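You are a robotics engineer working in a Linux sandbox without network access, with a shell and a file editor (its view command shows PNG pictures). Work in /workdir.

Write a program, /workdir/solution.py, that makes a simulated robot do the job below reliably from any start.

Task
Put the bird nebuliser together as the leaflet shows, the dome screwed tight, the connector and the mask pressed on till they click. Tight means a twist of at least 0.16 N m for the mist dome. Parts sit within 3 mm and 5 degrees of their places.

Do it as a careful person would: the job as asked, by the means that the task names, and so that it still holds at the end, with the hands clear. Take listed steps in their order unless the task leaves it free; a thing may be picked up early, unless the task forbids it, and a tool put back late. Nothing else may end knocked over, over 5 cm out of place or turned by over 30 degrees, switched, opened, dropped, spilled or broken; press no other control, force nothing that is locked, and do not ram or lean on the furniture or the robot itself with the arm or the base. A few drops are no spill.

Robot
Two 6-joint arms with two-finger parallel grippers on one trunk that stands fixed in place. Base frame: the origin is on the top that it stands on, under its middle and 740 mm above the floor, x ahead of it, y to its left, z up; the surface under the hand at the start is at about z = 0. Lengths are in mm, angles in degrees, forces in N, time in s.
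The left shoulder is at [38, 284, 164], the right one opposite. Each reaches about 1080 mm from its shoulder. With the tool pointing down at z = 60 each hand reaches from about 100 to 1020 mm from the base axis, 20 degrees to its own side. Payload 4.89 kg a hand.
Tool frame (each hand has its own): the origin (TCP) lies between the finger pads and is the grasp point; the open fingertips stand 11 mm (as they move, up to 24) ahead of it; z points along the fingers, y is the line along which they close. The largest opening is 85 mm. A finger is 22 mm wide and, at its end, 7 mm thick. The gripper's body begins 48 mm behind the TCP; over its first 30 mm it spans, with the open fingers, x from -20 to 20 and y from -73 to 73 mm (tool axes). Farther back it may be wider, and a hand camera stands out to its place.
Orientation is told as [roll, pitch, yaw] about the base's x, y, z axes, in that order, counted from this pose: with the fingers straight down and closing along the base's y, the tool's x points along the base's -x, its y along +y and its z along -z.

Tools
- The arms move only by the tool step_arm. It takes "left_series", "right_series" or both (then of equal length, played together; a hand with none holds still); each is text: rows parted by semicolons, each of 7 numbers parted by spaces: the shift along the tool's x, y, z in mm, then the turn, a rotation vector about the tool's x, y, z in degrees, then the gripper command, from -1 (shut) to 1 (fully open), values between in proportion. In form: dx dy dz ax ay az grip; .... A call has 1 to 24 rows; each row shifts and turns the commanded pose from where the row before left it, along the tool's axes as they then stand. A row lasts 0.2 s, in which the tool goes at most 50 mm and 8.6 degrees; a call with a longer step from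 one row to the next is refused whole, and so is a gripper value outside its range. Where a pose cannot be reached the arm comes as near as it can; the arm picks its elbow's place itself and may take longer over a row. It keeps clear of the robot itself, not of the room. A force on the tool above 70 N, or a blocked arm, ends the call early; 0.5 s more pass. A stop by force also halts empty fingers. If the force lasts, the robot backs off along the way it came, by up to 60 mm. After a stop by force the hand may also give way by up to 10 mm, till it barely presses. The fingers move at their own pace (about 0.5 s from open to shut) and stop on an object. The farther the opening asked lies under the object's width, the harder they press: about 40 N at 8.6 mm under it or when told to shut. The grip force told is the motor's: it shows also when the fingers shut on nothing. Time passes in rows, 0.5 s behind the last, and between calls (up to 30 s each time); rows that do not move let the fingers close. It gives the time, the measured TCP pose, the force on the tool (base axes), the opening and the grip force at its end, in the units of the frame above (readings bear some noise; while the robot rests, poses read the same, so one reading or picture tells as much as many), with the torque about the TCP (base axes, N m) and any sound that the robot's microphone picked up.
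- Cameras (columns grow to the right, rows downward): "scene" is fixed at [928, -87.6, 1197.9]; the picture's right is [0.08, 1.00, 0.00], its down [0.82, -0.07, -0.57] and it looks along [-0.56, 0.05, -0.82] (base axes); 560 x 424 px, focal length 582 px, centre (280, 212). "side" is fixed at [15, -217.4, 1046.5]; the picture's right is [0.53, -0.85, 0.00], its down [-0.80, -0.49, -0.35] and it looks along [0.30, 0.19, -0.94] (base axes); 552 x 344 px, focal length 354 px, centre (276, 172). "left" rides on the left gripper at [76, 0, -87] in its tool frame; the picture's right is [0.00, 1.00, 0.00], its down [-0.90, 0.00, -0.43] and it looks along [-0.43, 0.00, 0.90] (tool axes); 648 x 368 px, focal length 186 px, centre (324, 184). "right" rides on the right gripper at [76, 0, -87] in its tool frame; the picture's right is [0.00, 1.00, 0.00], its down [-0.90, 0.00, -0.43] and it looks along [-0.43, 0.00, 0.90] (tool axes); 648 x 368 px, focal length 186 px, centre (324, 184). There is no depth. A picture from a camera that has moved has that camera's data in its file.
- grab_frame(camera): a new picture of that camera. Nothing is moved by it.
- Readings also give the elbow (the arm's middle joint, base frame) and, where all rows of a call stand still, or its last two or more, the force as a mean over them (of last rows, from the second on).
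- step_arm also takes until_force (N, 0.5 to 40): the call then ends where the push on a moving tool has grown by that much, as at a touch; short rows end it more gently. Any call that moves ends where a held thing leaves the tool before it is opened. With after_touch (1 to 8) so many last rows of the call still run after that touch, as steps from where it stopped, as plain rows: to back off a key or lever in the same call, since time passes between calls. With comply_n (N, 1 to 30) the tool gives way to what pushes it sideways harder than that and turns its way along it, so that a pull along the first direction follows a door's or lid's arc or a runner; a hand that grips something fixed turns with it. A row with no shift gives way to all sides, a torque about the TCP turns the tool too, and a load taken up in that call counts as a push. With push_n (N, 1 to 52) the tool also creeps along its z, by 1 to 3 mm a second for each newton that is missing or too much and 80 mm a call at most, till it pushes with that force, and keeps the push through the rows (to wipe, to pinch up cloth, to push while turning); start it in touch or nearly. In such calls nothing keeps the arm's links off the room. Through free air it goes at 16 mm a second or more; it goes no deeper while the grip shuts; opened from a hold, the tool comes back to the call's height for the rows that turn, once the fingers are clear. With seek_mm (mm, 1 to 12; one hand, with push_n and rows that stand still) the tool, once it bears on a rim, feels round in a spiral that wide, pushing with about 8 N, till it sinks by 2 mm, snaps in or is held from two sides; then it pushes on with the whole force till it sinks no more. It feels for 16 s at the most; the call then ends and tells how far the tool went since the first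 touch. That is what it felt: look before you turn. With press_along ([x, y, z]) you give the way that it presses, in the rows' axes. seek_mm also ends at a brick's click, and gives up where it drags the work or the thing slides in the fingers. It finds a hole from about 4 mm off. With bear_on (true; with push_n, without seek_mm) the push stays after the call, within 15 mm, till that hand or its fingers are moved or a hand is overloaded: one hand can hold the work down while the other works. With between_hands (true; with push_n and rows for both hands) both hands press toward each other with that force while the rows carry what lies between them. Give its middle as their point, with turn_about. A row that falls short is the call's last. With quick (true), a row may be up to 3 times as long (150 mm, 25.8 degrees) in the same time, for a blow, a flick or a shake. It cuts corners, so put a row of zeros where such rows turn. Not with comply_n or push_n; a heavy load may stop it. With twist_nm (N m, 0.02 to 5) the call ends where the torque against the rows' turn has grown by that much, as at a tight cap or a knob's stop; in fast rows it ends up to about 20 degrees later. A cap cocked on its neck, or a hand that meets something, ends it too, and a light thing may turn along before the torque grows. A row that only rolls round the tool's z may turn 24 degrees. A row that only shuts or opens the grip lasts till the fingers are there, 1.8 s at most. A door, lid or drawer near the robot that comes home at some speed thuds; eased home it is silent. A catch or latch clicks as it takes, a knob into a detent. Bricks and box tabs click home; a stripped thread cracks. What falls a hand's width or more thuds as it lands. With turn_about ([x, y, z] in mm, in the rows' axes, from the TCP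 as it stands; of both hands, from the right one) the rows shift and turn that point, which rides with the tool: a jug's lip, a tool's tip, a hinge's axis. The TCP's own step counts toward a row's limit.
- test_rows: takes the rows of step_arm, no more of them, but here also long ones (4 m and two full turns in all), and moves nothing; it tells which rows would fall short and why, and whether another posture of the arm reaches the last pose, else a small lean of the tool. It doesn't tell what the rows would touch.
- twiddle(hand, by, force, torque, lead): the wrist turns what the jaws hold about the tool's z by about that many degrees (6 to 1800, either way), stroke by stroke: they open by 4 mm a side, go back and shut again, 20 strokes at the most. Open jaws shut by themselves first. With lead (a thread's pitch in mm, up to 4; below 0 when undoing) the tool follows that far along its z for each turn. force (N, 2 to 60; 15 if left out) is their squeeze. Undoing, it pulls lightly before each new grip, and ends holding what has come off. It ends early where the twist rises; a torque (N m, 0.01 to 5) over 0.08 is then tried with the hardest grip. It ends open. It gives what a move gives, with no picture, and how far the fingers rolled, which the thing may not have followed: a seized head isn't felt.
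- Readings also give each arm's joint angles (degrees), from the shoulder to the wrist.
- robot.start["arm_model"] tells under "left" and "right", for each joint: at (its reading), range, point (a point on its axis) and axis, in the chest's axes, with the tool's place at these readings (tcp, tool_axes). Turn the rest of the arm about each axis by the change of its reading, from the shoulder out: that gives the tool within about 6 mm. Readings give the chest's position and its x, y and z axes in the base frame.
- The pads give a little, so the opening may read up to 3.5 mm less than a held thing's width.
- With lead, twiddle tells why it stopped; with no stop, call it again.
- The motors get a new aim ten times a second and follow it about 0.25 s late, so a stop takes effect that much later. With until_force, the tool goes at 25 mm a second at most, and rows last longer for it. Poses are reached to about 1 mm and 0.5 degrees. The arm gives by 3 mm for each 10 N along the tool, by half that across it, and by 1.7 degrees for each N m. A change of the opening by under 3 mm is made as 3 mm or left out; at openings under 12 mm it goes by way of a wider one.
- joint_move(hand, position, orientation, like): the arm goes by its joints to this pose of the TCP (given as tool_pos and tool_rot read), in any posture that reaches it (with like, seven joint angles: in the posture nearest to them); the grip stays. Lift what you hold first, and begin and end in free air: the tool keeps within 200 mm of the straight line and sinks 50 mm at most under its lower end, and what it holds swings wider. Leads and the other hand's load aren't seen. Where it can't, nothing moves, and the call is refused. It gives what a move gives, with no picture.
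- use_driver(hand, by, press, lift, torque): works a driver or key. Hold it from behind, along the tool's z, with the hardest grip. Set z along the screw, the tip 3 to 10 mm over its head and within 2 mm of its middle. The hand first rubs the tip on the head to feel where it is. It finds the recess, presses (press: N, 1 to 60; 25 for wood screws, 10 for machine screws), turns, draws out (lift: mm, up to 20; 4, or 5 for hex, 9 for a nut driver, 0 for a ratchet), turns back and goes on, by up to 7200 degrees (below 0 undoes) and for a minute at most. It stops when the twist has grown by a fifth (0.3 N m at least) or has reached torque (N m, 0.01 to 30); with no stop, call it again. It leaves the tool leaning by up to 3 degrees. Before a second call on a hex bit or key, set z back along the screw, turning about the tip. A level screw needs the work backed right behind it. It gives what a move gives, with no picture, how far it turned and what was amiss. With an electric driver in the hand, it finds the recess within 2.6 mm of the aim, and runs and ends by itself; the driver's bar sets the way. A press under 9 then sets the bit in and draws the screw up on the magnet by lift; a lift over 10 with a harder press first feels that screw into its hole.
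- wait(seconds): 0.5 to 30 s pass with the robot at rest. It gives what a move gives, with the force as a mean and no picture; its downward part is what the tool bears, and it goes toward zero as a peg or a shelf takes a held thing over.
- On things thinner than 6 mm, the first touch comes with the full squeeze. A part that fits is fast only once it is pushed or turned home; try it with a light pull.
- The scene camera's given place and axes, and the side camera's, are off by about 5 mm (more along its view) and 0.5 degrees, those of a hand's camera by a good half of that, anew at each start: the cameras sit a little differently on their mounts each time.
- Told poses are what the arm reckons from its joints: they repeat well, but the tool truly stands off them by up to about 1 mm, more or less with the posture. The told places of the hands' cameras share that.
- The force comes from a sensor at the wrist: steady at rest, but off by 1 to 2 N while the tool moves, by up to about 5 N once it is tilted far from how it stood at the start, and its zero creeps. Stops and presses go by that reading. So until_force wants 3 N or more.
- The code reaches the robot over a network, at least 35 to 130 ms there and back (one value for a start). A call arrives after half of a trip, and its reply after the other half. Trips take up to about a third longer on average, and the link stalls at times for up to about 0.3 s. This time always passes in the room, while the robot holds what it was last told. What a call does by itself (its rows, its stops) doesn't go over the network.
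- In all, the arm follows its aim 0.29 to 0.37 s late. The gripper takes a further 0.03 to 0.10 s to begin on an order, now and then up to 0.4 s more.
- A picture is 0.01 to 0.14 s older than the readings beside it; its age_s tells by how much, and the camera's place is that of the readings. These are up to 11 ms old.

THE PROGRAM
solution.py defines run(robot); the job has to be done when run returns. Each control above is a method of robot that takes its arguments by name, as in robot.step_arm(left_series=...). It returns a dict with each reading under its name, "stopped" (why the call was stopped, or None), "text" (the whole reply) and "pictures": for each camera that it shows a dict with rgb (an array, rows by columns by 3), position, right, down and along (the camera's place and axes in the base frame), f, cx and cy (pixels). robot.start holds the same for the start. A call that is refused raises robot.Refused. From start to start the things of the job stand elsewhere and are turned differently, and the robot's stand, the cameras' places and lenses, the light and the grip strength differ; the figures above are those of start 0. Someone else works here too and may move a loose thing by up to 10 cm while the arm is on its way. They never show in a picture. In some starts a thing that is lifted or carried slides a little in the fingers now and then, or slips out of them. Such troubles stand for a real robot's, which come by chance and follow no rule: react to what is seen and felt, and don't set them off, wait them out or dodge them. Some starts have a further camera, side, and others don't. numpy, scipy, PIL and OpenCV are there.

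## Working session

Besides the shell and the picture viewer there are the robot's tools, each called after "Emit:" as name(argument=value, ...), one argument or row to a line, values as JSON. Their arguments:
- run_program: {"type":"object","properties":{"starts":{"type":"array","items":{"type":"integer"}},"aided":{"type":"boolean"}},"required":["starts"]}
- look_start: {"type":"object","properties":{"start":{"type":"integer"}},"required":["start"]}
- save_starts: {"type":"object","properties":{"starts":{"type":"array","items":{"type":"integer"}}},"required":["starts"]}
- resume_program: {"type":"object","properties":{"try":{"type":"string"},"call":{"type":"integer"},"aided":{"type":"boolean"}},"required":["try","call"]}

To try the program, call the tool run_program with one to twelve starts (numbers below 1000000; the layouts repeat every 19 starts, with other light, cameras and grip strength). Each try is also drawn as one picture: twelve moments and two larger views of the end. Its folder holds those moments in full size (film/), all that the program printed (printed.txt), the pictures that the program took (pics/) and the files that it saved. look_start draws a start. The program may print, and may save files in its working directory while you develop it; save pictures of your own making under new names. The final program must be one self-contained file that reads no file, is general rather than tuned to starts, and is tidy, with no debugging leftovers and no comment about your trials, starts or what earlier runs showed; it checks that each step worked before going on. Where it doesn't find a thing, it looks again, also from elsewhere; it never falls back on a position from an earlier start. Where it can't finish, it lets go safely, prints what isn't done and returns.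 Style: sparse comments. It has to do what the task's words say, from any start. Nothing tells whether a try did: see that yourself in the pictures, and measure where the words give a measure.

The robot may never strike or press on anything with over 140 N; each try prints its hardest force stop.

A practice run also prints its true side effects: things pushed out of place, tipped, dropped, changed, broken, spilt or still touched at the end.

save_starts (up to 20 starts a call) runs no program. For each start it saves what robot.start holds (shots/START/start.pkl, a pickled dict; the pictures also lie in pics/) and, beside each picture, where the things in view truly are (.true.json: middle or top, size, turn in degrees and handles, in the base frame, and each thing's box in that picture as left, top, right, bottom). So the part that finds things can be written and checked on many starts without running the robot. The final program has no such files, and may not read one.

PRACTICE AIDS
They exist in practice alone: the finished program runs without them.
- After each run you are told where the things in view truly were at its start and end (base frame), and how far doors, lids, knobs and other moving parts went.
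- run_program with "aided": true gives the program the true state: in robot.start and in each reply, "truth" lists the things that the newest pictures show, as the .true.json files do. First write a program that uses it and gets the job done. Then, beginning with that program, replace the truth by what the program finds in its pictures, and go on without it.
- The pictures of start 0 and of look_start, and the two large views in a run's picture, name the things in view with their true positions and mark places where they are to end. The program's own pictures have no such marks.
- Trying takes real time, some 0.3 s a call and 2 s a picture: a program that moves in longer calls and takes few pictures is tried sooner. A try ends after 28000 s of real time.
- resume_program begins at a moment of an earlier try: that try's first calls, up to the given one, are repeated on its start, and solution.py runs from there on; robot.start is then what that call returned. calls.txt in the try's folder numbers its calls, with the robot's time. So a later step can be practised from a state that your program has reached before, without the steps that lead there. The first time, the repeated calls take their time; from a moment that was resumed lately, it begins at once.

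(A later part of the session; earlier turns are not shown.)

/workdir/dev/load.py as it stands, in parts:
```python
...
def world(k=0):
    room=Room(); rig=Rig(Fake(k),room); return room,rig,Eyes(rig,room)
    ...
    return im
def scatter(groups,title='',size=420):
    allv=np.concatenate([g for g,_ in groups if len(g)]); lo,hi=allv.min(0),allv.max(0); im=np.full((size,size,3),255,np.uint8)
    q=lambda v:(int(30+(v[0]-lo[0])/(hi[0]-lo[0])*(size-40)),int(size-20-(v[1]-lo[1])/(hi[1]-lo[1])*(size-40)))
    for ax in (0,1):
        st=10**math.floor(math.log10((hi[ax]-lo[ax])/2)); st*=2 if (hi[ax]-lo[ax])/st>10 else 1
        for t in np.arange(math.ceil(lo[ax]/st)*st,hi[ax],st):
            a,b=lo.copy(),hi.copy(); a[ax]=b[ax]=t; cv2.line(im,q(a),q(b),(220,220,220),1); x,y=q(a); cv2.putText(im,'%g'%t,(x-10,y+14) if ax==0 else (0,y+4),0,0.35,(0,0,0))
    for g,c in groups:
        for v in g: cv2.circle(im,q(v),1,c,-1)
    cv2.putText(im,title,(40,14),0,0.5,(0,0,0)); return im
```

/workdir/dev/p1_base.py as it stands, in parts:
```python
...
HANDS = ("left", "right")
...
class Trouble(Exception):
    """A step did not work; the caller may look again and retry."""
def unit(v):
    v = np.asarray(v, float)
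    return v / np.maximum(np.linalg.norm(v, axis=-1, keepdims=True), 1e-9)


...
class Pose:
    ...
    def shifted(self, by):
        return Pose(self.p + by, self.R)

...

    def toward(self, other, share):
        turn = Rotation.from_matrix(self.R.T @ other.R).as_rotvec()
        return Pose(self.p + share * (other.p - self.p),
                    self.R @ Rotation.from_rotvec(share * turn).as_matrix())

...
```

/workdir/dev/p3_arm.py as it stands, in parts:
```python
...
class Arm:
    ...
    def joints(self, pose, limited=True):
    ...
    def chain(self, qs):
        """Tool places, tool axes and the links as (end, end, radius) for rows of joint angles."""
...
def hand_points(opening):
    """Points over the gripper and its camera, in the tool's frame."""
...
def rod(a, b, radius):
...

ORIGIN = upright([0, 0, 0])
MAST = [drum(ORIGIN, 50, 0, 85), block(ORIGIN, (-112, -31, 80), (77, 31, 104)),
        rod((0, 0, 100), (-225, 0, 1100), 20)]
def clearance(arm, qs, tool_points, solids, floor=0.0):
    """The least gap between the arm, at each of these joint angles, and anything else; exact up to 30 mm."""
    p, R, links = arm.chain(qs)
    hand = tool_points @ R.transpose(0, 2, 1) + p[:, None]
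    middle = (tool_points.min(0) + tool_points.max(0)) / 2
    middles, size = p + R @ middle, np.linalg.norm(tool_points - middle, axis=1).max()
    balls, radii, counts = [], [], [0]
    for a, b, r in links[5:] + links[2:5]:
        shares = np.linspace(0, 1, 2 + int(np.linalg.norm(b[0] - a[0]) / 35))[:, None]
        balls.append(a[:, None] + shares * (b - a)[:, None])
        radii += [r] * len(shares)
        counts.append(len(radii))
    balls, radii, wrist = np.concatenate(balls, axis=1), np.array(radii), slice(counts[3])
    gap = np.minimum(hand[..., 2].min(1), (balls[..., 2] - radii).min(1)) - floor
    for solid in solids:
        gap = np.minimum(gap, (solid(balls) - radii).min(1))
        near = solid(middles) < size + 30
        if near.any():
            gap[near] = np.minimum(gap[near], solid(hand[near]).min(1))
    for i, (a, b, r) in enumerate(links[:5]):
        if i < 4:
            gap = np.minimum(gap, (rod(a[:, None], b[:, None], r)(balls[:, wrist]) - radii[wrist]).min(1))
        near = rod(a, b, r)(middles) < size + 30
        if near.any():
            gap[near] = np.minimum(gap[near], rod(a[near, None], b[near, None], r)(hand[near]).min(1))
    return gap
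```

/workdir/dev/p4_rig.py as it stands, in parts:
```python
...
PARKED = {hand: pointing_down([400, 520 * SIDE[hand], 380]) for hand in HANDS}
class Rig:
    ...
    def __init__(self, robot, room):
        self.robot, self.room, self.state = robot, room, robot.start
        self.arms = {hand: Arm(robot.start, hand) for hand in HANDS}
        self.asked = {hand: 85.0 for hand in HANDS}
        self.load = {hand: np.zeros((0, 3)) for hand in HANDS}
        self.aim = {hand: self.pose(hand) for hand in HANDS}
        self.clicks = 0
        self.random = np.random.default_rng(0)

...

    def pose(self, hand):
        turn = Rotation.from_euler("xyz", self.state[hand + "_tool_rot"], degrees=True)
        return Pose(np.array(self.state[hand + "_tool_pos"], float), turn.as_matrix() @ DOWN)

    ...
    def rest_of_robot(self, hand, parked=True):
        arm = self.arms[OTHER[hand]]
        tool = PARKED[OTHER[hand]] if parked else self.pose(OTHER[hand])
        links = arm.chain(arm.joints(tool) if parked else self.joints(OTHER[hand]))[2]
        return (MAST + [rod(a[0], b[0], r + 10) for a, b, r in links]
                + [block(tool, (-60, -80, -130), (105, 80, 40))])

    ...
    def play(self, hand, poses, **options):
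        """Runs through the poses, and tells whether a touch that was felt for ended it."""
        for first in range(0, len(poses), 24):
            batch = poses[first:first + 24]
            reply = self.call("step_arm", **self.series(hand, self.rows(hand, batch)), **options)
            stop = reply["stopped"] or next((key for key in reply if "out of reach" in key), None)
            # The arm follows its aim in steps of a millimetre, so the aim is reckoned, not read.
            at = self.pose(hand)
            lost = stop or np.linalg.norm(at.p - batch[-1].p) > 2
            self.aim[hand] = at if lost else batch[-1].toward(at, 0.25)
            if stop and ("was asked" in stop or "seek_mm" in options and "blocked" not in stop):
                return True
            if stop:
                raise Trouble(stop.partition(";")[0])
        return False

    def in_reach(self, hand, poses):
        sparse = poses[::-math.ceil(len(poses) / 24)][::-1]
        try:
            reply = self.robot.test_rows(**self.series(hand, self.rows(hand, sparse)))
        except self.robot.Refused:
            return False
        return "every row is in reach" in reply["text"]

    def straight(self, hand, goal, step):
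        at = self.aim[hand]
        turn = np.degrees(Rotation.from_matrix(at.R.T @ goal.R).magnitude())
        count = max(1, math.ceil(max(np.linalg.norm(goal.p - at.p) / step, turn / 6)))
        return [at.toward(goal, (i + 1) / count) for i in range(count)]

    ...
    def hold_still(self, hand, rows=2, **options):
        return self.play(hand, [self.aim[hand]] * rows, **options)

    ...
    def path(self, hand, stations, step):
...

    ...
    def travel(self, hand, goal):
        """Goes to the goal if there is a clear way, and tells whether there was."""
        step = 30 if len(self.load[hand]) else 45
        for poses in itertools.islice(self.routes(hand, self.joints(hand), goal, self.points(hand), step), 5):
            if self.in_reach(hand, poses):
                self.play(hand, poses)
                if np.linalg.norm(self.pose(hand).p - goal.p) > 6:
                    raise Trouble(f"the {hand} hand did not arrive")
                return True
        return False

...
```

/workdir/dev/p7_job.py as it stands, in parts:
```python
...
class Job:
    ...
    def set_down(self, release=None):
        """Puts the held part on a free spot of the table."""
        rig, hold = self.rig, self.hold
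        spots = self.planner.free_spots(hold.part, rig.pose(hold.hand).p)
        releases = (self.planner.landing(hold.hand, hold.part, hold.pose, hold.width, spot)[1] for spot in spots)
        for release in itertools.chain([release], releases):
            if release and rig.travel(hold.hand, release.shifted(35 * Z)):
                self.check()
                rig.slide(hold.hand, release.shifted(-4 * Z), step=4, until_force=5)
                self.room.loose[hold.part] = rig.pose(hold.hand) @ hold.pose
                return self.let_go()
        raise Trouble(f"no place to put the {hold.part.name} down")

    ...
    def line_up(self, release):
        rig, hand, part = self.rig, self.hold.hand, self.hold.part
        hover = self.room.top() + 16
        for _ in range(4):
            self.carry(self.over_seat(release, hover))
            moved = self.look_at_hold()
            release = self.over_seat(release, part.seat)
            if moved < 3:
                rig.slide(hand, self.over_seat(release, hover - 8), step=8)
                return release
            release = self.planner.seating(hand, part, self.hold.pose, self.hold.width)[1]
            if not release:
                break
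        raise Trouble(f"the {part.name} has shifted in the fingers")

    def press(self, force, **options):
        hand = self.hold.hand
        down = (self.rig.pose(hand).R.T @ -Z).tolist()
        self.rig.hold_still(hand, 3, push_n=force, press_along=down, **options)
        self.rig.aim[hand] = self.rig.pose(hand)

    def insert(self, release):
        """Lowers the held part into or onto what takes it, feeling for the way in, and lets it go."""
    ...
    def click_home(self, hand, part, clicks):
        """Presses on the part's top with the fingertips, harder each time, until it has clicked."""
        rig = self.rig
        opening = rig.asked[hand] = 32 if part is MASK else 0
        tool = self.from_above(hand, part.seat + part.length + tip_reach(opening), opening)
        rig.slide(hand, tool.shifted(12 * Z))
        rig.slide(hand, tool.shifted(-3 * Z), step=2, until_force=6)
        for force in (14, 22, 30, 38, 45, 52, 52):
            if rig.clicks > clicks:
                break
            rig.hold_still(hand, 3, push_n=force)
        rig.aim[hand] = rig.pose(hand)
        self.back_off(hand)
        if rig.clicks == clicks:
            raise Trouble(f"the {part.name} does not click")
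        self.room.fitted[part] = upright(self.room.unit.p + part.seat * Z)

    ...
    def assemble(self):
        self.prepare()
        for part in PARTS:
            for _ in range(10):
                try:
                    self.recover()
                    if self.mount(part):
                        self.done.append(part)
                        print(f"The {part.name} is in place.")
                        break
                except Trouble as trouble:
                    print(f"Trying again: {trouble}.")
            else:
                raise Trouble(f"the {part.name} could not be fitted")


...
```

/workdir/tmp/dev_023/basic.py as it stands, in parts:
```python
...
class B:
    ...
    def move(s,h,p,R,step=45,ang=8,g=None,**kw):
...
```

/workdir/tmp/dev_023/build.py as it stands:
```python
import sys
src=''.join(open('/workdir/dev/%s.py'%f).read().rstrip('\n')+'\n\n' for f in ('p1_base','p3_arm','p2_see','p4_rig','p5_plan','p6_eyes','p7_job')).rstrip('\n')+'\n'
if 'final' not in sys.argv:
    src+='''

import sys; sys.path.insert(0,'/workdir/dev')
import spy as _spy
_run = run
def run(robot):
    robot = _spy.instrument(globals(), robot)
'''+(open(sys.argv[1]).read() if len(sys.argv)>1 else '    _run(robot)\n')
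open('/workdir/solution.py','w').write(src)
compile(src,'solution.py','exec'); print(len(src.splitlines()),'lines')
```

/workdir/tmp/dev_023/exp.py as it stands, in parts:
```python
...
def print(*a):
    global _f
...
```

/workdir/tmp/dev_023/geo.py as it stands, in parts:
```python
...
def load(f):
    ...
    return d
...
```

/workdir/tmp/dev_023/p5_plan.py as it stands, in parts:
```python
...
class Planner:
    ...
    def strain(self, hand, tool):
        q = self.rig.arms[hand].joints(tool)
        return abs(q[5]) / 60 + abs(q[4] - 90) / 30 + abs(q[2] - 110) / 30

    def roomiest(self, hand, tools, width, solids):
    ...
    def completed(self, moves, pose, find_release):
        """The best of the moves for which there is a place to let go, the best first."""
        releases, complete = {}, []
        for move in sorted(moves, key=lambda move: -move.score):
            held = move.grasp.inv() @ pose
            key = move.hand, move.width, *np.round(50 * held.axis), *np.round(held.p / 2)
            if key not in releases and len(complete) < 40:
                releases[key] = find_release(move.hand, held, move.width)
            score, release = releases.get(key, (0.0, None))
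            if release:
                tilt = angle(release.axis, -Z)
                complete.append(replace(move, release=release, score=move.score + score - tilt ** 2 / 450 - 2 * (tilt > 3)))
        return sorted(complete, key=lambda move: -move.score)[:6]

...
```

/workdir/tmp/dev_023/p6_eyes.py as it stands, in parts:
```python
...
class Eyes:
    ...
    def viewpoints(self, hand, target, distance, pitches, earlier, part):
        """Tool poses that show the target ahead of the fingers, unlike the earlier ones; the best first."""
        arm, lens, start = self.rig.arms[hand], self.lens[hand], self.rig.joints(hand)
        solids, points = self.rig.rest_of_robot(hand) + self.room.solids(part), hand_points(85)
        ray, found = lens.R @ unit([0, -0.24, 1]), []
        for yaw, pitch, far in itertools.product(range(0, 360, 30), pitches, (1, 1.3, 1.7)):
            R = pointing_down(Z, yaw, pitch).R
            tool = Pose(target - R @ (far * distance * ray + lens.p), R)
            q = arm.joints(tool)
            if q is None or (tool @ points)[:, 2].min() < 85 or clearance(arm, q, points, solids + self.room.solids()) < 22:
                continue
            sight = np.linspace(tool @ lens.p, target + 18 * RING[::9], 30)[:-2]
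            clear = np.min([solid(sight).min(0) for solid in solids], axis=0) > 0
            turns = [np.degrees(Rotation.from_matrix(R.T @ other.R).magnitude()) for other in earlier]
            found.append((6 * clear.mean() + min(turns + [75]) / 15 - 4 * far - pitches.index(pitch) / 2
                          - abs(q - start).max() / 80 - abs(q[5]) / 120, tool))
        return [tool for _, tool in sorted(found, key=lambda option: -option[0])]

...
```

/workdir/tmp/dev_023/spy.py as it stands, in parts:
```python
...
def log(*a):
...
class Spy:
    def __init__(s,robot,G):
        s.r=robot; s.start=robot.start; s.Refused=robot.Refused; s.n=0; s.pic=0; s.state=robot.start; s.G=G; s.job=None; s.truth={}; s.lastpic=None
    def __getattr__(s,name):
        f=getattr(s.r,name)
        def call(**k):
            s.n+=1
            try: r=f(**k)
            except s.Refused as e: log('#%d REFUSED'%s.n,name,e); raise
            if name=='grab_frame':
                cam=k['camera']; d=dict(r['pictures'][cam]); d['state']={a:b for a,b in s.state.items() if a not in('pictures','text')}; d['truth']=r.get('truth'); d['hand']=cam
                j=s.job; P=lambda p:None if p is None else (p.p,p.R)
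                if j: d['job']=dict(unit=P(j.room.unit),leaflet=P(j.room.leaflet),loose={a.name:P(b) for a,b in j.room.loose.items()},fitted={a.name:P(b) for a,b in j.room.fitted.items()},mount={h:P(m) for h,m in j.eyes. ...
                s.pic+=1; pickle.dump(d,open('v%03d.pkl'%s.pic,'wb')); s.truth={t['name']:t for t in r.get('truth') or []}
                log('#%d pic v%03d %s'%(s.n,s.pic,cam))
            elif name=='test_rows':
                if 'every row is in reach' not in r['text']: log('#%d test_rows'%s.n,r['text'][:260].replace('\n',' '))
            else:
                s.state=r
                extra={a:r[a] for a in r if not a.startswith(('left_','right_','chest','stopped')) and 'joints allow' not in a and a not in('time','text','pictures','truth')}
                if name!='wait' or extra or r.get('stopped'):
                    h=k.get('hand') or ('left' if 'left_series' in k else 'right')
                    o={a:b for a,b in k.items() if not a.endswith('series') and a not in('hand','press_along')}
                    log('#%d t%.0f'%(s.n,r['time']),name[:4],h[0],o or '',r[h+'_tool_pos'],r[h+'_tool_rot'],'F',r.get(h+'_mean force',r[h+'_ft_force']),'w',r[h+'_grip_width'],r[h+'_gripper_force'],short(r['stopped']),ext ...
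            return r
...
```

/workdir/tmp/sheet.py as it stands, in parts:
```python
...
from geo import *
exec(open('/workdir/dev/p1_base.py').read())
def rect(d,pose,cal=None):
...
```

View /workdir/tmp/a.png

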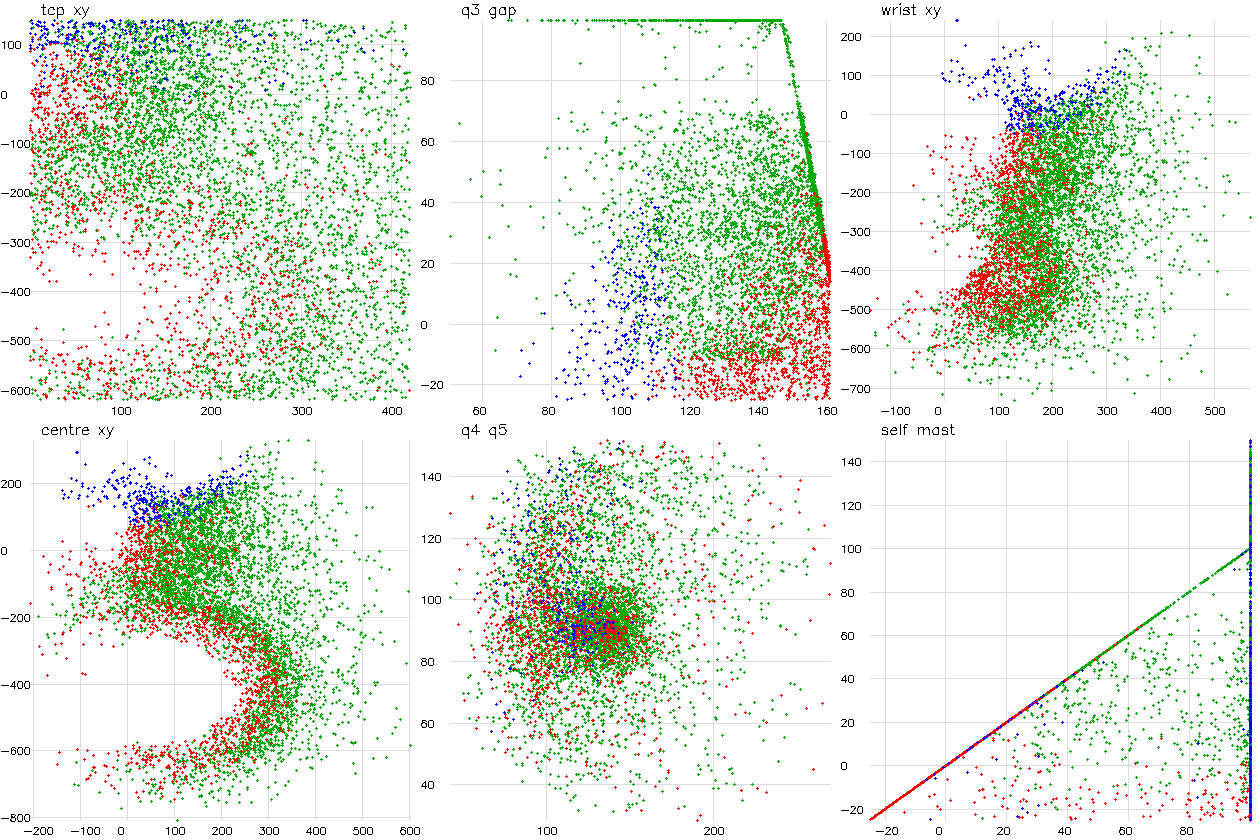

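```bash
cd /workdir && cat > tmp/t3.py <<'E'
exec(open('/workdir/dev/load.py').read())
D=pickle.load(open('/workdir/tmp/probe_all.pkl','rb'))
room,rig,eyes=world(0); arm=rig.arms['right']
print([world(k)[1].arms[h].base for k in range(4) for h in HANDS])
D=[d for d in D if d['last'] or not d['rows']]
Q=np.array([d['q'] for d in D]); bad=np.array([d['last'] for d in D]); why=np.array([d['why'] for d in D]); left=np.array([d['hand']=='left' for d in D])
p,R,L=arm.chain(Q)
oth=rig.arms['left']; OL=oth.chain(oth.joints(PARKED['left']))[2]
def pts(a,b): return a[:,None]+np.linspace(0,1,13)[:,None]*(b-a)[:,None]
hp=hand_points(85); H=lambda s:(hp[s]@R.transpose(0,2,1)+p[:,None],0)
mov={'fing':H(hp[:,2]>-48),'body':H((hp[:,2]<=-48)&(abs(hp[:,0])<=38.5)),'cam':H(hp[:,0]>38.5),'box':H(hp[:,0]<-38.5)}
for i in range(2,9): mov['L%d'%i]=(pts(L[i][0],L[i][1]),L[i][2])
sta={'S%d'%i:rod(L[i][0][:,None],L[i][1][:,None],L[i][2]) for i in range(6)}
sta.update({'M%d'%i:m for i,m in enumerate(MAST)}); sta.update({'O%d'%i:rod(OL[i][0][0],OL[i][1][0],OL[i][2]) for i in range(6)})
T={}
for a,(P,r) in mov.items():
    for b,f in sta.items():
        if a[0]=='L' and b[0]=='S' and (int(a[1]) if a!='L8' else 4)-int(b[1])<2: continue
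        T[a,b]=f(P).min(1)-r
left_over=bad.copy(); print(bad.sum())
while True:
    best=max(T,key=lambda k:(left_over&(T[k]<np.sort(T[k][~bad])[2])).sum()); th=np.sort(T[best][~bad])[:4]; n=(left_over&(T[best]<th[2])).sum()
    if n<2: break
    print(best,th,n,'of',(T[best]<th[2]).sum()); left_over&=~(T[best]<th[2])
print(left_over.sum(), (left_over&(why=='other')).sum())
pickle.dump((T,bad,why,left_over,Q,left),open('/workdir/tmp/T.pkl','wb'))
for k in T:
    g=T[k][~bad].min()
    if g<45: print(k,'%.0f'%g,end='; ')
E
python3 tmp/t3.py
```

```text
[array([  59.9, -420. ,  164. ]), array([  59.9, -420. ,  164. ]), array([  60.2, -420.3,  164. ]), array([  60.2, -419.7,  164. ]), array([  60.1, -420.1,  163.9]), array([  60.1, -419.9,  163.9]), array([  59.9, -419.9,  163.9]), array([  59.9, -420.1,  163.9])]
1554
('L4', 'S0') [29.38 31.36 32.67 32.77] 256 of 258
('fing', 'S1') [4.36 9.78 9.92 9.97] 179 of 186
('fing', 'M0') [-14.79 -14.22 -13.08 -13.  ] 142 of 144
('L8', 'O2') [ 92.57 112.88 132.37 135.78] 124 of 136
('L6', 'M2') [-6.8  -6.59 -4.89 -4.49] 86 of 122
('L7', 'S0') [81.39 82.42 85.99 86.81] 79 of 162
('cam', 'S2') [23.01 23.57 24.69 24.75] 61 of 94
('body', 'M2') [-5.22 -2.46 -1.72 -1.59] 48 of 111
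('cam', 'M2') [-9.37 -9.03 -8.95 -8.28] 46 of 66
('L8', 'O3') [149.38 188.68 198.1  198.79] 30 of 90
('box', 'S1') [31.72 32.48 35.36 35.52] 24 of 121
('L7', 'O2') [ 1.01  8.72 14.23 17.09] 24 of 67
('fing', 'S0') [ 9.8  10.53 12.16 12.81] 21 of 117
('L8', 'M2') [ 81.67 102.8  102.99 105.23] 19 of 98
('cam', 'O0') [138.6  142.53 146.06 147.86] 18 of 53
('fing', 'S2') [27.45 27.82 27.96 28.52] 16 of 184
('body', 'S4') [22.06 22.83 23.01 23.22] 14 of 17
('body', 'S2') [28.32 30.8  31.05 31.72] 12 of 186
('body', 'O0') [128.06 136.04 140.77 142.63] 12 of 49
('box', 'M2') [-4.06 -3.37 -1.6   0.3 ] 11 of 35
('L7', 'O1') [16.51 16.53 18.27 19.55] 8 of 35
('fing', 'M1') [-11.92 -11.45 -11.3  -10.92] 7 of 33
('fing', 'O2') [45.98 47.79 48.73 51.07] 7 of 14
('box', 'S0') [53.31 56.86 58.57 58.91] 7 of 99
('L3', 'M2') [-5.89 -5.12 -2.08  6.63] 7 of 16
('body', 'S3') [244.53 254.74 255.84 255.93] 5 of 13
('body', 'M1') [-11.91 -11.65 -11.61 -11.57] 5 of 24
('fing', 'M2') [-5.16 -3.83 -3.76 -2.02] 4 of 50
('L7', 'M2') [-7.44 -4.96 -4.84 -4.4 ] 4 of 82
('cam', 'S0') [ 9.08 18.15 24.47 25.45] 3 of 44
('L6', 'S1') [23.5  24.45 25.93 26.22] 3 of 93
('cam', 'M0') [-24.17 -21.34 -12.92 -12.34] 2 of 14
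('box', 'O2') [37.05 45.82 50.06 51.1 ] 2 of 10
('L2', 'O2') [189.47 190.59 191.11 191.91] 2 of 14
266 42
('fing', 'S0') 10; ('fing', 'S1') 4; ('fing', 'S2') 27; ('fing', 'M0') -15; ('fing', 'M1') -12; ('fing', 'M2') -5; ('fing', 'O1') 30; ('body', 'S0') 22; ('body', 'S1') 9; ('body', 'S2') 28; ('body', 'S4') 22; ('body', 'S5') 19; ('body', 'M0') -13; ('body', 'M1') -12; ('body', 'M2') -5; ('body', 'O1') 12; ('body', 'O2') 33; ('cam', 'S0') 9; ('cam', 'S1') 5; ('cam', 'S2') 23; ('cam', 'S4') -13; ('cam', 'S5') -16; ('cam', 'M0') -24; ('cam', 'M1') -12; ('cam', 'M2') -9; ('cam', 'O1') 21; ('cam', 'O2') 2; ('box', 'S1') 32; ('box', 'S2') 43; ('box', 'S4') 22; ('box', 'S5') 22; ('box', 'M0') -2; ('box', 'M1') -12; ('box', 'M2') -4; ('box', 'O1') 33; ('box', 'O2') 37; ('L2', 'S0') 14; ('L2', 'M2') 5; ('L3', 'M2') -6; ('L4', 'S0') 29; ('L4', 'S1') 41; ('L4', 'S2') 36; ('L4', 'M2') 28; ('L5', 'S0') 29; ('L5', 'S1') 41; ('L5', 'S2') 40; ('L5', 'M0') 8; ('L5', 'M1') -17; ('L5', 'M2') -8; ('L5', 'O1') 41; ('L5', 'O2') 14; ('L6', 'S1') 24; ('L6', 'S2') 21; ('L6', 'S4') 42; ('L6', 'M0') 7; ('L6', 'M1') -23; ('L6', 'M2') -7; ('L6', 'O1') 16; ('L6', 'O2') 4; ('L7', 'S1') 42; ('L7', 'S2') 30; ('L7', 'S4') 29; ('L7', 'S5') 16; ('L7', 'M0') -2; ('L7', 'M1') -25; ('L7', 'M2') -7; ('L7', 'O1') 17; ('L7', 'O2') 1; ('L8', 'S0') 14; ('L8', 'S1') 39; 
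```

```bash
cd /workdir && cat > tmp/t4.py <<'E'
exec(open('/workdir/dev/load.py').read())
from scipy.optimize import minimize
D=pickle.load(open('/workdir/tmp/probe_all.pkl','rb'))
room,rig,eyes=world(0); arm=rig.arms['right']
D=[d for d in D if d['last'] or not d['rows']]
Q=np.array([d['q'] for d in D]); bad=np.array([d['last'] for d in D]); why=np.array([d['why'] for d in D])
gap=np.array([d['gap'] for d in D]); keep=(gap<90)|bad; Q,bad,why=Q[keep],bad[keep],why[keep]
p,R,L=arm.chain(Q)
oth=rig.arms['left']; OL=oth.chain(oth.joints(PARKED['left']))[2]
def pts(a,b,n=7): return a[:,None]+np.linspace(0,1,n)[:,None]*(b-a)[:,None]
hp=hand_points(85); from scipy.spatial import ConvexHull
sel=np.concatenate([np.flatnonzero(s)[ConvexHull(hp[s]).vertices] for s in (hp[:,2]>-48,(hp[:,2]<=-48)&(abs(hp[:,0])<=38.5),hp[:,0]>38.5,hp[:,0]<-38.5)]); hp=hp[sel]; print(len(hp))
HP=(hp@R.transpose(0,2,1)+p[:,None]).astype(np.float32)
def statics(L,x):
    base=L[0][1]; side=unit(L[1][1]-L[1][0]); elbow=L[3][1]
    return [(base*[1,1,0],base+x[0]*Z,x[1]),(base-x[2]*side,base+x[3]*side,x[4]),(base+x[5]*side,elbow+x[5]*side,x[6]),(elbow+150*side,elbow,x[7]),(L[4][0],L[4][1],x[8])]
def R32(a,b,r):
    a,b=np.float32(a)[:,None],np.float32(b)[:,None]
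    def f(P):
        v,d=P-a,b-a; t=np.clip((v*d).sum(-1)/(d*d).sum(-1),0,1); return np.sqrt(((v-t[...,None]*d)**2).sum(-1)).min(1)-r
    return f
MOV={i:np.float32(pts(L[i][0],L[i][1],14 if i in(2,4) else 5)) for i in range(2,9)}
MM={i:np.min([m(MOV[i]).min(1) for m in MAST],0)-L[i][2] for i in range(2,8)}; MH=np.min([m(HP).min(1) for m in MAST],0)
def model(x,parts=False):
    S=[R32(*s) for s in statics(L,x)]; O=[R32(*s) for s in statics(OL,x)]
    out={}
    for j,s in enumerate(S): out['h',j]=s(HP)-x[9]*(j<4)
    for i in range(4,8):
        for j in range(min(4,i-2)): out[i,j]=S[j](MOV[i])-L[i][2]-x[10+i-4]
    for j,s in enumerate(O[:4]):
        out['ho',j]=s(HP)-x[14]
        for i in range(3,8): out['o',i,j]=s(MOV[i])-L[i][2]-x[15]
    out['mh']=MH-x[16]
    for i in MM: out['m',i]=MM[i]-x[17]
    return out if parts else np.min(list(out.values()),0)
def loss(x):
    g=model(x); s=1/(1+np.exp(np.clip(g/3,-30,30))); return -np.log(0.02+0.96*np.where(bad,s,1-s)).sum()
x=np.array([0,72,0,150,62,138,52,60,43, 20,25,25,25,25, 20,20,-10,-8.])
step=np.full(len(x),12.); best=loss(x); t=time.time()
while time.time()-t<420 and step.max()>1:
    for i in range(len(x)):
        for s in (1,-1):
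            y=x.copy(); y[i]+=s*step[i]; l=loss(y)
            if l<best-.05: best,x=l,y; step[i]*=1.5; break
        else: step[i]*=.55
print(best,x); g=model(x); print('missed',(bad&(g>0)).sum(),(bad&(g>8)).sum(),'false',(~bad&(g<0)).sum(),(~bad&(g<-8)).sum(),len(g),bad.sum())
o=model(x,True); K=list(o); am=np.argmin([o[k] for k in K],0)
import collections
print('missed',collections.Counter((K[a],w) for a,w in zip(am[bad&(g>5)],why[bad&(g>5)])).most_common(12)); print('false',collections.Counter(K[a] for a in am[~bad&(g<-5)]).most_common(12)); print('hit',collections.Counter(K[a] for a in am[bad&(g<0)]).most_common(25))
E
python3 tmp/t4.py
```

```text
70
1292.3079068700565 [  6.67  76.98   0.   137.42  60.   111.39  63.45 103.32  28.01  20.    21.37  26.57   8.14  22.81  42.31  39.31  -8.68  -2.52]
missed 260 104 false 209 48 5288 1554
missed [(('mh', np.str_('robot')), 33), ((('h', 1), np.str_('robot')), 24), ((('o', 7, 2), np.str_('other')), 13), (((5, 0), np.str_('robot')), 10), ((('h', 0), np.str_('robot')), 10), ((('h', 2), np.str_('robot')), 10), ((('h', 4), np.str_('robot')), 8), ((('ho', 1), np.str_('other')), 8), ((('m', 6), np.str_('other')), 6), ((('o', 7, 3), np.str_('other')), 5), ((('m', 6), np.str_('robot')), 4), (('mh', np.str_('other')), 2)]
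false [(('h', 0), 15), (('m', 7), 9), (('h', 1), 8), (('h', 2), 7), (('o', 7, 3), 6), (('m', 6), 5), (('o', 7, 1), 4), ('mh', 4), (('o', 7, 2), 3), (('ho', 2), 3), (('m', 5), 2), (('ho', 1), 2)]
hit [((5, 0), 258), ('mh', 220), (('h', 1), 178), (('h', 2), 150), (('h', 0), 124), (('o', 7, 2), 93), (('m', 6), 74), (('m', 7), 69), (('o', 7, 3), 46), (('ho', 1), 21), (('o', 7, 1), 16), ((7, 2), 9), (('m', 5), 8), (('m', 3), 7), (('ho', 2), 5), (('o', 6, 1), 5), (('o', 5, 2), 3), (('o', 5, 3), 2), (('o', 6, 2), 2), (('m', 4), 2), (('o', 4, 3), 1), (('o', 6, 3), 1)]
```

```bash
cd /workdir && cat > dev/ed.py <<'E'
def sub(f,a,b,n=1):
    s=open('/workdir/dev/'+f).read(); assert s.count(a)==n,(f,a,s.count(a))
    open('/workdir/dev/'+f,'w').write(s.replace(a,b))
E
python3 - <<'E'
import sys; sys.path.insert(0,'/workdir/dev')
from ed import sub
sub('p3_arm.py','''    for i, (a, b, r) in enumerate(links[:5]):
        if i < 4:
''','''    for i, (a, b, r) in enumerate(links[:5]):
        r += SHYNESS[i]
        if i < 4:
''')
sub('p3_arm.py','''ORIGIN = upright''','''SHYNESS = (28, 20, 24, 0, 0)    # how far the robot keeps from its own first links
ORIGIN = upright''')
sub('p4_rig.py','rod(a[0], b[0], r + 10) for a, b, r in links','rod(a[0], b[0], r + 42) for a, b, r in links')
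E
cat > tmp/t5.py <<'E'
exec(open('/workdir/dev/load.py').read())
D=pickle.load(open('/workdir/tmp/probe_all.pkl','rb'))
room,rig,eyes=world(0); arm=rig.arms['right']
D=[d for d in D if d['last'] or not d['rows']]
Q=np.array([d['q'] for d in D]); bad=np.array([d['last'] for d in D]); why=np.array([d['why'] for d in D])
for SHYNESS in ((0,0,0,0,0),(28,20,24,0,0),(30,24,28,0,0),(34,28,30,10,0)):
    g=clearance(arm,Q,hand_points(85),rig.rest_of_robot('right'),-100)
    print(SHYNESS,[(t,int((bad&(g>t)).sum()),int((bad&(g>t)&(why=='other')).sum()),int((~bad&(g<t)).sum())) for t in (0,3,10,20)],bad.sum(),(~bad).sum())
E
python3 tmp/t5.py; cat dev/mc.py
```

```text
(0, 0, 0, 0, 0) [(0, 617, 42, 454), (3, 566, 34, 529), (10, 451, 16, 776), (20, 251, 2, 1184)] 1554 4326
(28, 20, 24, 0, 0) [(0, 213, 42, 542), (3, 142, 34, 666), (10, 65, 16, 1118), (20, 20, 2, 1844)] 1554 4326
(30, 24, 28, 0, 0) [(0, 136, 42, 604), (3, 93, 34, 770), (10, 56, 16, 1263), (20, 15, 2, 1990)] 1554 4326
(34, 28, 30, 10, 0) [(0, 105, 42, 682), (3, 85, 34, 857), (10, 51, 16, 1360), (20, 15, 2, 2095)] 1554 4326
exec(open('/workdir/dev/load.py').read())
def layouts():
    f='/workdir/dev/layouts.pkl'
    if not os.path.exists(f):
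        L={}
        for k in range(19):
            room,rig,eyes=world(k); d=glob.glob('/workdir/runs/01[78]_start%d'%k)[0]
            vs=[pview(eyes,'%s/%s_%s.pkl'%(d,a,h),h) for a in ('sv','sw') for h in HANDS]
            u=find_compressor(vs); T={}
            for v in vs+[pview(eyes,'%s/up_%s.pkl'%(d,h),h) for h in HANDS]: T.update({t['name']:t for t in v.raw['truth'] if t['name']!='leaflet' or t['centre'][0]<700})
            lf=leaflet_truth(list(T.values()))
            L[k]=dict(unit=np.array([round((u.p[0]-28)/50)*50+28,round((u.p[1]-10)/50)*50+10,0.]),leaflet=(lf.p,lf.R),parts={n:(t['centre'],t['yaw'],t['tilt']) for n,t in T.items()}); print(k,u.p,L[k]['unit'],yaw(u))
        pickle.dump(L,open(f,'wb'))
    return pickle.load(open(f,'rb'))
def setup(k,L):
    room,rig,eyes=world(k); l=L[k]; room.unit=upright(l['unit']); room.leaflet=Pose(*l['leaflet'])
    for p in PARTS:
        c,y,t=l['parts'][p.name]; room.loose[p]=p.resting(c,heading(y) if t>45 else Z)
    rig.pose=lambda h:PARKED[h]
    return room,rig,Planner(rig,room)
def simulate(room,rig,pl,part):
    out=[]
    for stage in range(4):
        pose=room.loose[part]; t=time.time()
        for n,m in enumerate(pl.moves(part,pose)):
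            arm=rig.arms[m.hand]
            if next(rig.routes(m.hand,arm.joints(PARKED[m.hand]),m.grasp.shifted(-BACK_OFF*m.grasp.axis),hand_points(min(m.width+m.slack,85)),45),None): break
        else: return out+['NO GRIP']
        held=m.grasp.inv()@pose; del room.loose[part]
        goal=m.release.shifted((room.top()+16-part.seat)*Z if m.seats else 35*Z)
        way=next(rig.routes(m.hand,arm.joints(m.grasp.shifted(BACK_OFF*Z)),goal,np.concatenate([hand_points(m.width),held@part.points()]),30),None)
        sight=angle(m.grasp@[76,0,-87]-part.middle(pose),pose.axis)
        out.append('%s%s%s w%.0f s%.0f t%.0f/%.0f v%.0f %.1fs%s'%(m.hand[0],'D' if m.seats else 'S','*'*n,m.width,m.slack,angle(m.grasp.axis,-Z),angle(m.release.axis,-Z),sight,time.time()-t,'' if way else ' NOWAY'))
        if m.seats: return out
        p=m.release@held; l=min(part.rests,key=lambda r:abs(r-lean(p)))
        room.loose[part]=part.resting(part.middle(p),spin(np.cross(Z,p.axis)+1e-6*X,l)@Z)
    return out+['LOOP']
def scatter(room,rig,part,rng,far=100,leans=None,gap=8):
    p0=room.loose[part]; solids=room.solids(part)+MAST+[rod(b*[1,1,0],b,80) for b in (a.base*a.flip for a in rig.arms.values())]
    while True:
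        c=part.middle(p0)+heading(rng.uniform(0,360))*rng.uniform(.3,1)*far
        pose=part.resting(c,spin(heading(rng.uniform(0,360)),rng.choice(leans) if leans else lean(p0))@Z)
        if min(s(pose@part.points()).min() for s in solids)>gap: room.loose[part]=pose; return min(s(pose@part.points()).min() for s in solids)
if __name__=='__main__':
    L=layouts(); mode=sys.argv[1]; rng=np.random.default_rng(int(sys.argv[2]) if len(sys.argv)>2 else 0)
    for k in range(19):
        room,rig,pl=setup(k,L)
        for part in PARTS:
            g=None
            if mode=='move': g=scatter(room,rig,part,rng)
            if mode=='drop':
                room.loose[part]=upright(room.unit.p+rng.normal(0,40,3)); g=scatter(room,rig,part,rng,160,part.rests,1)
            p=room.loose[part]
            if mode!='base' or part in (DOME,CONNECTOR) or 1: r=simulate(room,rig,pl,part)
            print(k,part.name[-4:],part.middle(p).round(),'lean %.0f dir %.0f'%(lean(p),dirn(p)),'gap %.0f'%g if g else '',' | '.join(r),flush=True)
            room.loose.pop(part,None); room.fitted[part]=upright(room.unit.p+part.seat*Z)
```

```bash
cd /workdir && sed -i 's/SHYNESS = (28, 20, 24, 0, 0)/SHYNESS = (30, 24, 28, 0, 0)/' dev/p3_arm.py && python3 - <<'E'
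s=open('/workdir/dev/load.py').read().replace('def scatter(groups','def plot(groups'); open('/workdir/dev/load.py','w').write(s)
E
(timeout 560 python3 dev/mc.py base > tmp/mc_base.txt &  timeout 560 python3 dev/mc.py move 1 > tmp/mc_move.txt; wait); grep -E "\||NO|LOOP|\*" tmp/mc_base.txt | cut -c1-170; echo; grep -E "NO|LOOP" tmp/mc_move.txt | cut -c1-170; wc -l tmp/mc_*.txt; grep "^17" tmp/mc_base.txt
```

```text
0 dome [127. -14.  29.] lean 90 dir 129  rS w57 s16 t5/5 v136 0.6s | rD w57 s16 t50/40 v83 0.7s
2 dome [ 289. -146.   29.] lean 90 dir -132  rS w57 s16 t5/5 v50 0.6s | rD w57 s16 t40/50 v93 0.5s
3 dome [ 136. -177.   29.] lean 90 dir 0  rS w22 s16 t55/35 v58 0.3s | lD w57 s16 t0/0 v43 0.5s
4 ctor [235.  -1.  15.] lean 90 dir 52  rS w30 s8 t12/0 v133 0.9s | lD w30 s16 t50/40 v77 0.4s
6 dome [ 337. -311.   29.] lean 90 dir 178  rS w57 s16 t5/5 v60 0.3s | rD w57 s16 t45/45 v88 0.7s
8 dome [434.  14.  29.] lean 90 dir 70  lS w22 s16 t55/35 v58 0.4s | rD w57 s16 t0/0 v43 0.5s
8 ctor [434. 174.  15.] lean 90 dir 173  lS w30 s16 t15/65 v39 0.7s | lD w30 s16 t0/0 v39 0.4s
9 dome [  79. -130.   29.] lean 90 dir -123  rS w57 s16 t5/5 v60 0.5s | rD w57 s16 t50/40 v83 0.7s
10 dome [ 322. -186.   29.] lean 90 dir -163  rS w57 s16 t5/5 v60 0.5s | rD w57 s16 t45/45 v88 0.6s
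11 dome [83. 96. 29.] lean 90 dir 111  rS w57 s16 t5/5 v127 0.5s | rD w57 s16 t50/40 v83 0.6s
11 ctor [204. 298.  15.] lean 90 dir -179  lS w30 s16 t35/35 v90 0.3s | lD** w30 s16 t45/45 v82 1.9s
12 dome [229.   9.  29.] lean 90 dir -27  lS w57 s16 t5/5 v136 0.7s | lD w57 s16 t50/40 v83 0.7s
12 ctor [179. 357.  15.] lean 90 dir -164  lS w30 s16 t55/55 v110 0.2s | lD w30 s16 t50/40 v77 0.2s
13 dome [  86. -150.   29.] lean 90 dir -99  rS w57 s16 t15/15 v71 0.6s | rD w57 s16 t40/50 v93 0.8s
14 ctor [151. 270.  15.] lean 90 dir 36  lS w56 s8 t20/0 v90 0.6s | lD w30 s16 t45/45 v82 0.6s
15 ctor [261. 245.  15.] lean 90 dir 101  lS w30 s16 t5/5 v59 0.3s | lD w30 s16 t45/45 v82 0.6s
17 ctor [169. 232.  15.] lean 90 dir 63  lS w30 s16 t25/25 v80 0.3s | lD w30 s16 t45/45 v82 0.3s

11 dome [93. 30. 29.] lean 90 dir 130 gap 20 NO GRIP
   95 tmp/mc_base.txt
  190 tmp/mc_drop.txt
   95 tmp/mc_move.txt
  380 total
17  cup [ 91. 189.  16.] lean 0 dir 0  lD w38 s16 t12/12 v45 0.4s
17 ffle [85. 48. 12.] lean 0 dir 0  lD w18 s16 t12/12 v45 0.7s
17 dome [ 166. -158.   29.] lean 90 dir 26  rD w57 s16 t50/40 v83 0.3s
17 ctor [169. 232.  15.] lean 90 dir 63  lS w30 s16 t25/25 v80 0.3s | lD w30 s16 t45/45 v82 0.3s
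17 mask [308. -91.  29.] lean 0 dir 0  lD w58 s16 t0/0 v32 0.6s
```

```bash
cd /workdir && python3 - <<'E'
import sys; sys.path.insert(0,'/workdir/dev')
from ed import sub
sub('p4_rig.py','''            stop = reply["stopped"] or next((key for key in reply if "out of reach" in key), None)
            # The arm follows its aim in steps of a millimetre, so the aim is reckoned, not read.
            at = self.pose(hand)
            lost = stop or np.linalg.norm(at.p - batch[-1].p) > 2
            self.aim[hand] = at if lost else batch[-1].toward(at, 0.25)
            if stop and ("was asked" in stop or "seek_mm" in options and "blocked" not in stop):
                return True
            if stop:
                raise Trouble(stop.partition(";")[0])
        return False
''','''            stop, at = reply["stopped"], self.pose(hand)
            miss = max(np.linalg.norm(at.p - batch[-1].p), at.angle_to(batch[-1]))
            # The arm follows its aim in steps of a millimetre, so the aim is reckoned, not read.
            self.aim[hand] = at if stop or miss > 2 or "push_n" in options else batch[-1].toward(at, 0.25)
            if stop and ("was asked" in stop or "seek_mm" in options and "blocked" not in stop):
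                return True
            if stop or miss > 5 and "push_n" not in options:
                raise Trouble(stop.partition(";")[0] if stop else f"the {hand} hand fell short")
        return False
''')
sub('p4_rig.py','''                self.play(hand, poses)
                if np.linalg.norm(self.pose(hand).p - goal.p) > 6:
                    raise Trouble(f"the {hand} hand did not arrive")
''','''                self.play(hand, poses)
''')
sub('p4_rig.py','''        turn = np.degrees(Rotation.from_matrix(at.R.T @ goal.R).magnitude())
        count = max(1, math.ceil(max(np.linalg.norm(goal.p - at.p) / step, turn / 6)))''','''        count = max(1, math.ceil(max(np.linalg.norm(goal.p - at.p) / step, at.angle_to(goal) / 6)))''')
sub('p1_base.py','''    def toward(self''','''    def angle_to(self, other):
        return math.degrees(math.acos(np.clip(((self.R * other.R).sum() - 1) / 2, -1, 1)))

    def toward(self''')
sub('p6_eyes.py','''            turns = [np.degrees(Rotation.from_matrix(R.T @ other.R).magnitude()) for other in earlier]
''','''            turns = [tool.angle_to(other) for other in earlier]
''')
sub('p6_eyes.py','''- abs(q - start).max() / 80 - abs(q[5]) / 120, tool))''','''- abs(q - start).max() / 80 - abs(q[5]) / 120 + self.rig.whim() / 3, tool))''')
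sub('p4_rig.py','''        self.clicks = 0
''','''        self.clicks = self.setbacks = 0
''')
sub('p4_rig.py','''    def pose(self, hand):''','''    def whim(self):
        """A chance term for choices, so that what failed is not repeated in just the same way."""
        return self.random.normal(0, min(self.setbacks, 4) * 0.6)

    def pose(self, hand):''')
sub('p5_plan.py','''+ abs(q[2] - 110) / 30
''','''+ abs(q[2] - 110) / 30 + self.rig.whim()
''')
sub('p5_plan.py','''-move.score)[:6]''','''-move.score)[:10]''')
sub('p7_job.py','''            if release and rig.travel(hold.hand, release.shifted(35 * Z)):
''','''            if release and rig.travel(hold.hand, release.shifted(35 * Z)) and rig.in_reach(hold.hand, [release]):
''')
sub('p7_job.py','''            if moved < 3:
''','''            if moved < 3 and rig.in_reach(hand, [release]):
''')
sub('p7_job.py','''        self.rig.hold_still(hand, 3, push_n=force, press_along=down, **options)
        self.rig.aim[hand] = self.rig.pose(hand)
''','''        self.rig.hold_still(hand, 3, push_n=force, press_along=down, **options)
''')
sub('p7_job.py','''            rig.hold_still(hand, 3, push_n=force)
        rig.aim[hand] = rig.pose(hand)
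''','''            rig.hold_still(hand, 3, push_n=force)
''')
sub('p7_job.py','''                        self.done.append(part)
''','''                        self.done.append(part)
                        self.rig.setbacks = 0
''')
sub('p7_job.py','''                    print(f"Trying again: {trouble}.")
''','''                    print(f"Trying again: {trouble}.")
                    self.rig.setbacks += 1
''')
sub('spy.py','''            s.n+=1
            try: r=f(**k)
''','''            s.n+=1
            try: r=s.inject(f,k) if name=='step_arm' and s.drops else f(**k)
''')
sub('spy.py','''s.truth={}; s.lastpic=None
''','''s.truth={}; s.lastpic=None; s.drops=0
    def inject(s,f,k):
        j=s.job; h=j and j.hold
        if not h or len(k)>1 or h.hand+'_series' not in k or j.rig.asked[h.hand]>0 or h.part.name[-4:] not in s.which: return f(**k)
        rows=k[h.hand+'_series'].split(';'); u=s.rng.uniform()
        near=np.linalg.norm((j.rig.pose(h.hand).p-j.room.unit.p)[:2])<40
        if u>(s.pstack if near else s.prate*min(len(rows),12)/12) or np.linalg.norm([float(a) for a in rows[0].split()[:6]])<1: return f(**k)
        n=s.rng.integers(0,len(rows))+1; s.drops-=1; key=h.hand+'_series'
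        if near: rows=['%.1f %.1f 0 0 %.1f 0 -1'%tuple(s.rng.normal(0,1,3)*[3,3,3])]; n=1
        f(**{key:';'.join(rows[:n])}); f(**{key:'0 0 0 0 0 0 %.2f'%min(1,(h.width+14)/42.5-1)}); r=dict(f(**{key:'0 0 0 0 0 0 -1'}))
        log('!!! dropped',h.part.name,'at',r[h.hand+'_tool_pos'],r[h.hand+'_tool_rot'],r[h.hand+'_grip_width']); r['stopped']='the held thing left the tool'; return r
''')
E
cat > tmp/drop.py <<'E'
    robot.rng=np.random.default_rng(int(abs(robot.start['left_tool_pos'][0])*10+abs(robot.start['right_tool_pos'][1])*7+robot.start['pictures']['left']['rgb'].sum()%1000))
    robot.drops=4; robot.prate=0.35; robot.pstack=0.15; robot.which=(' cup','ffle','dome','ctor','mask')
    _run(robot)
E
python3 dev/build.py tmp/drop.py
```

```text
1486 lines
```

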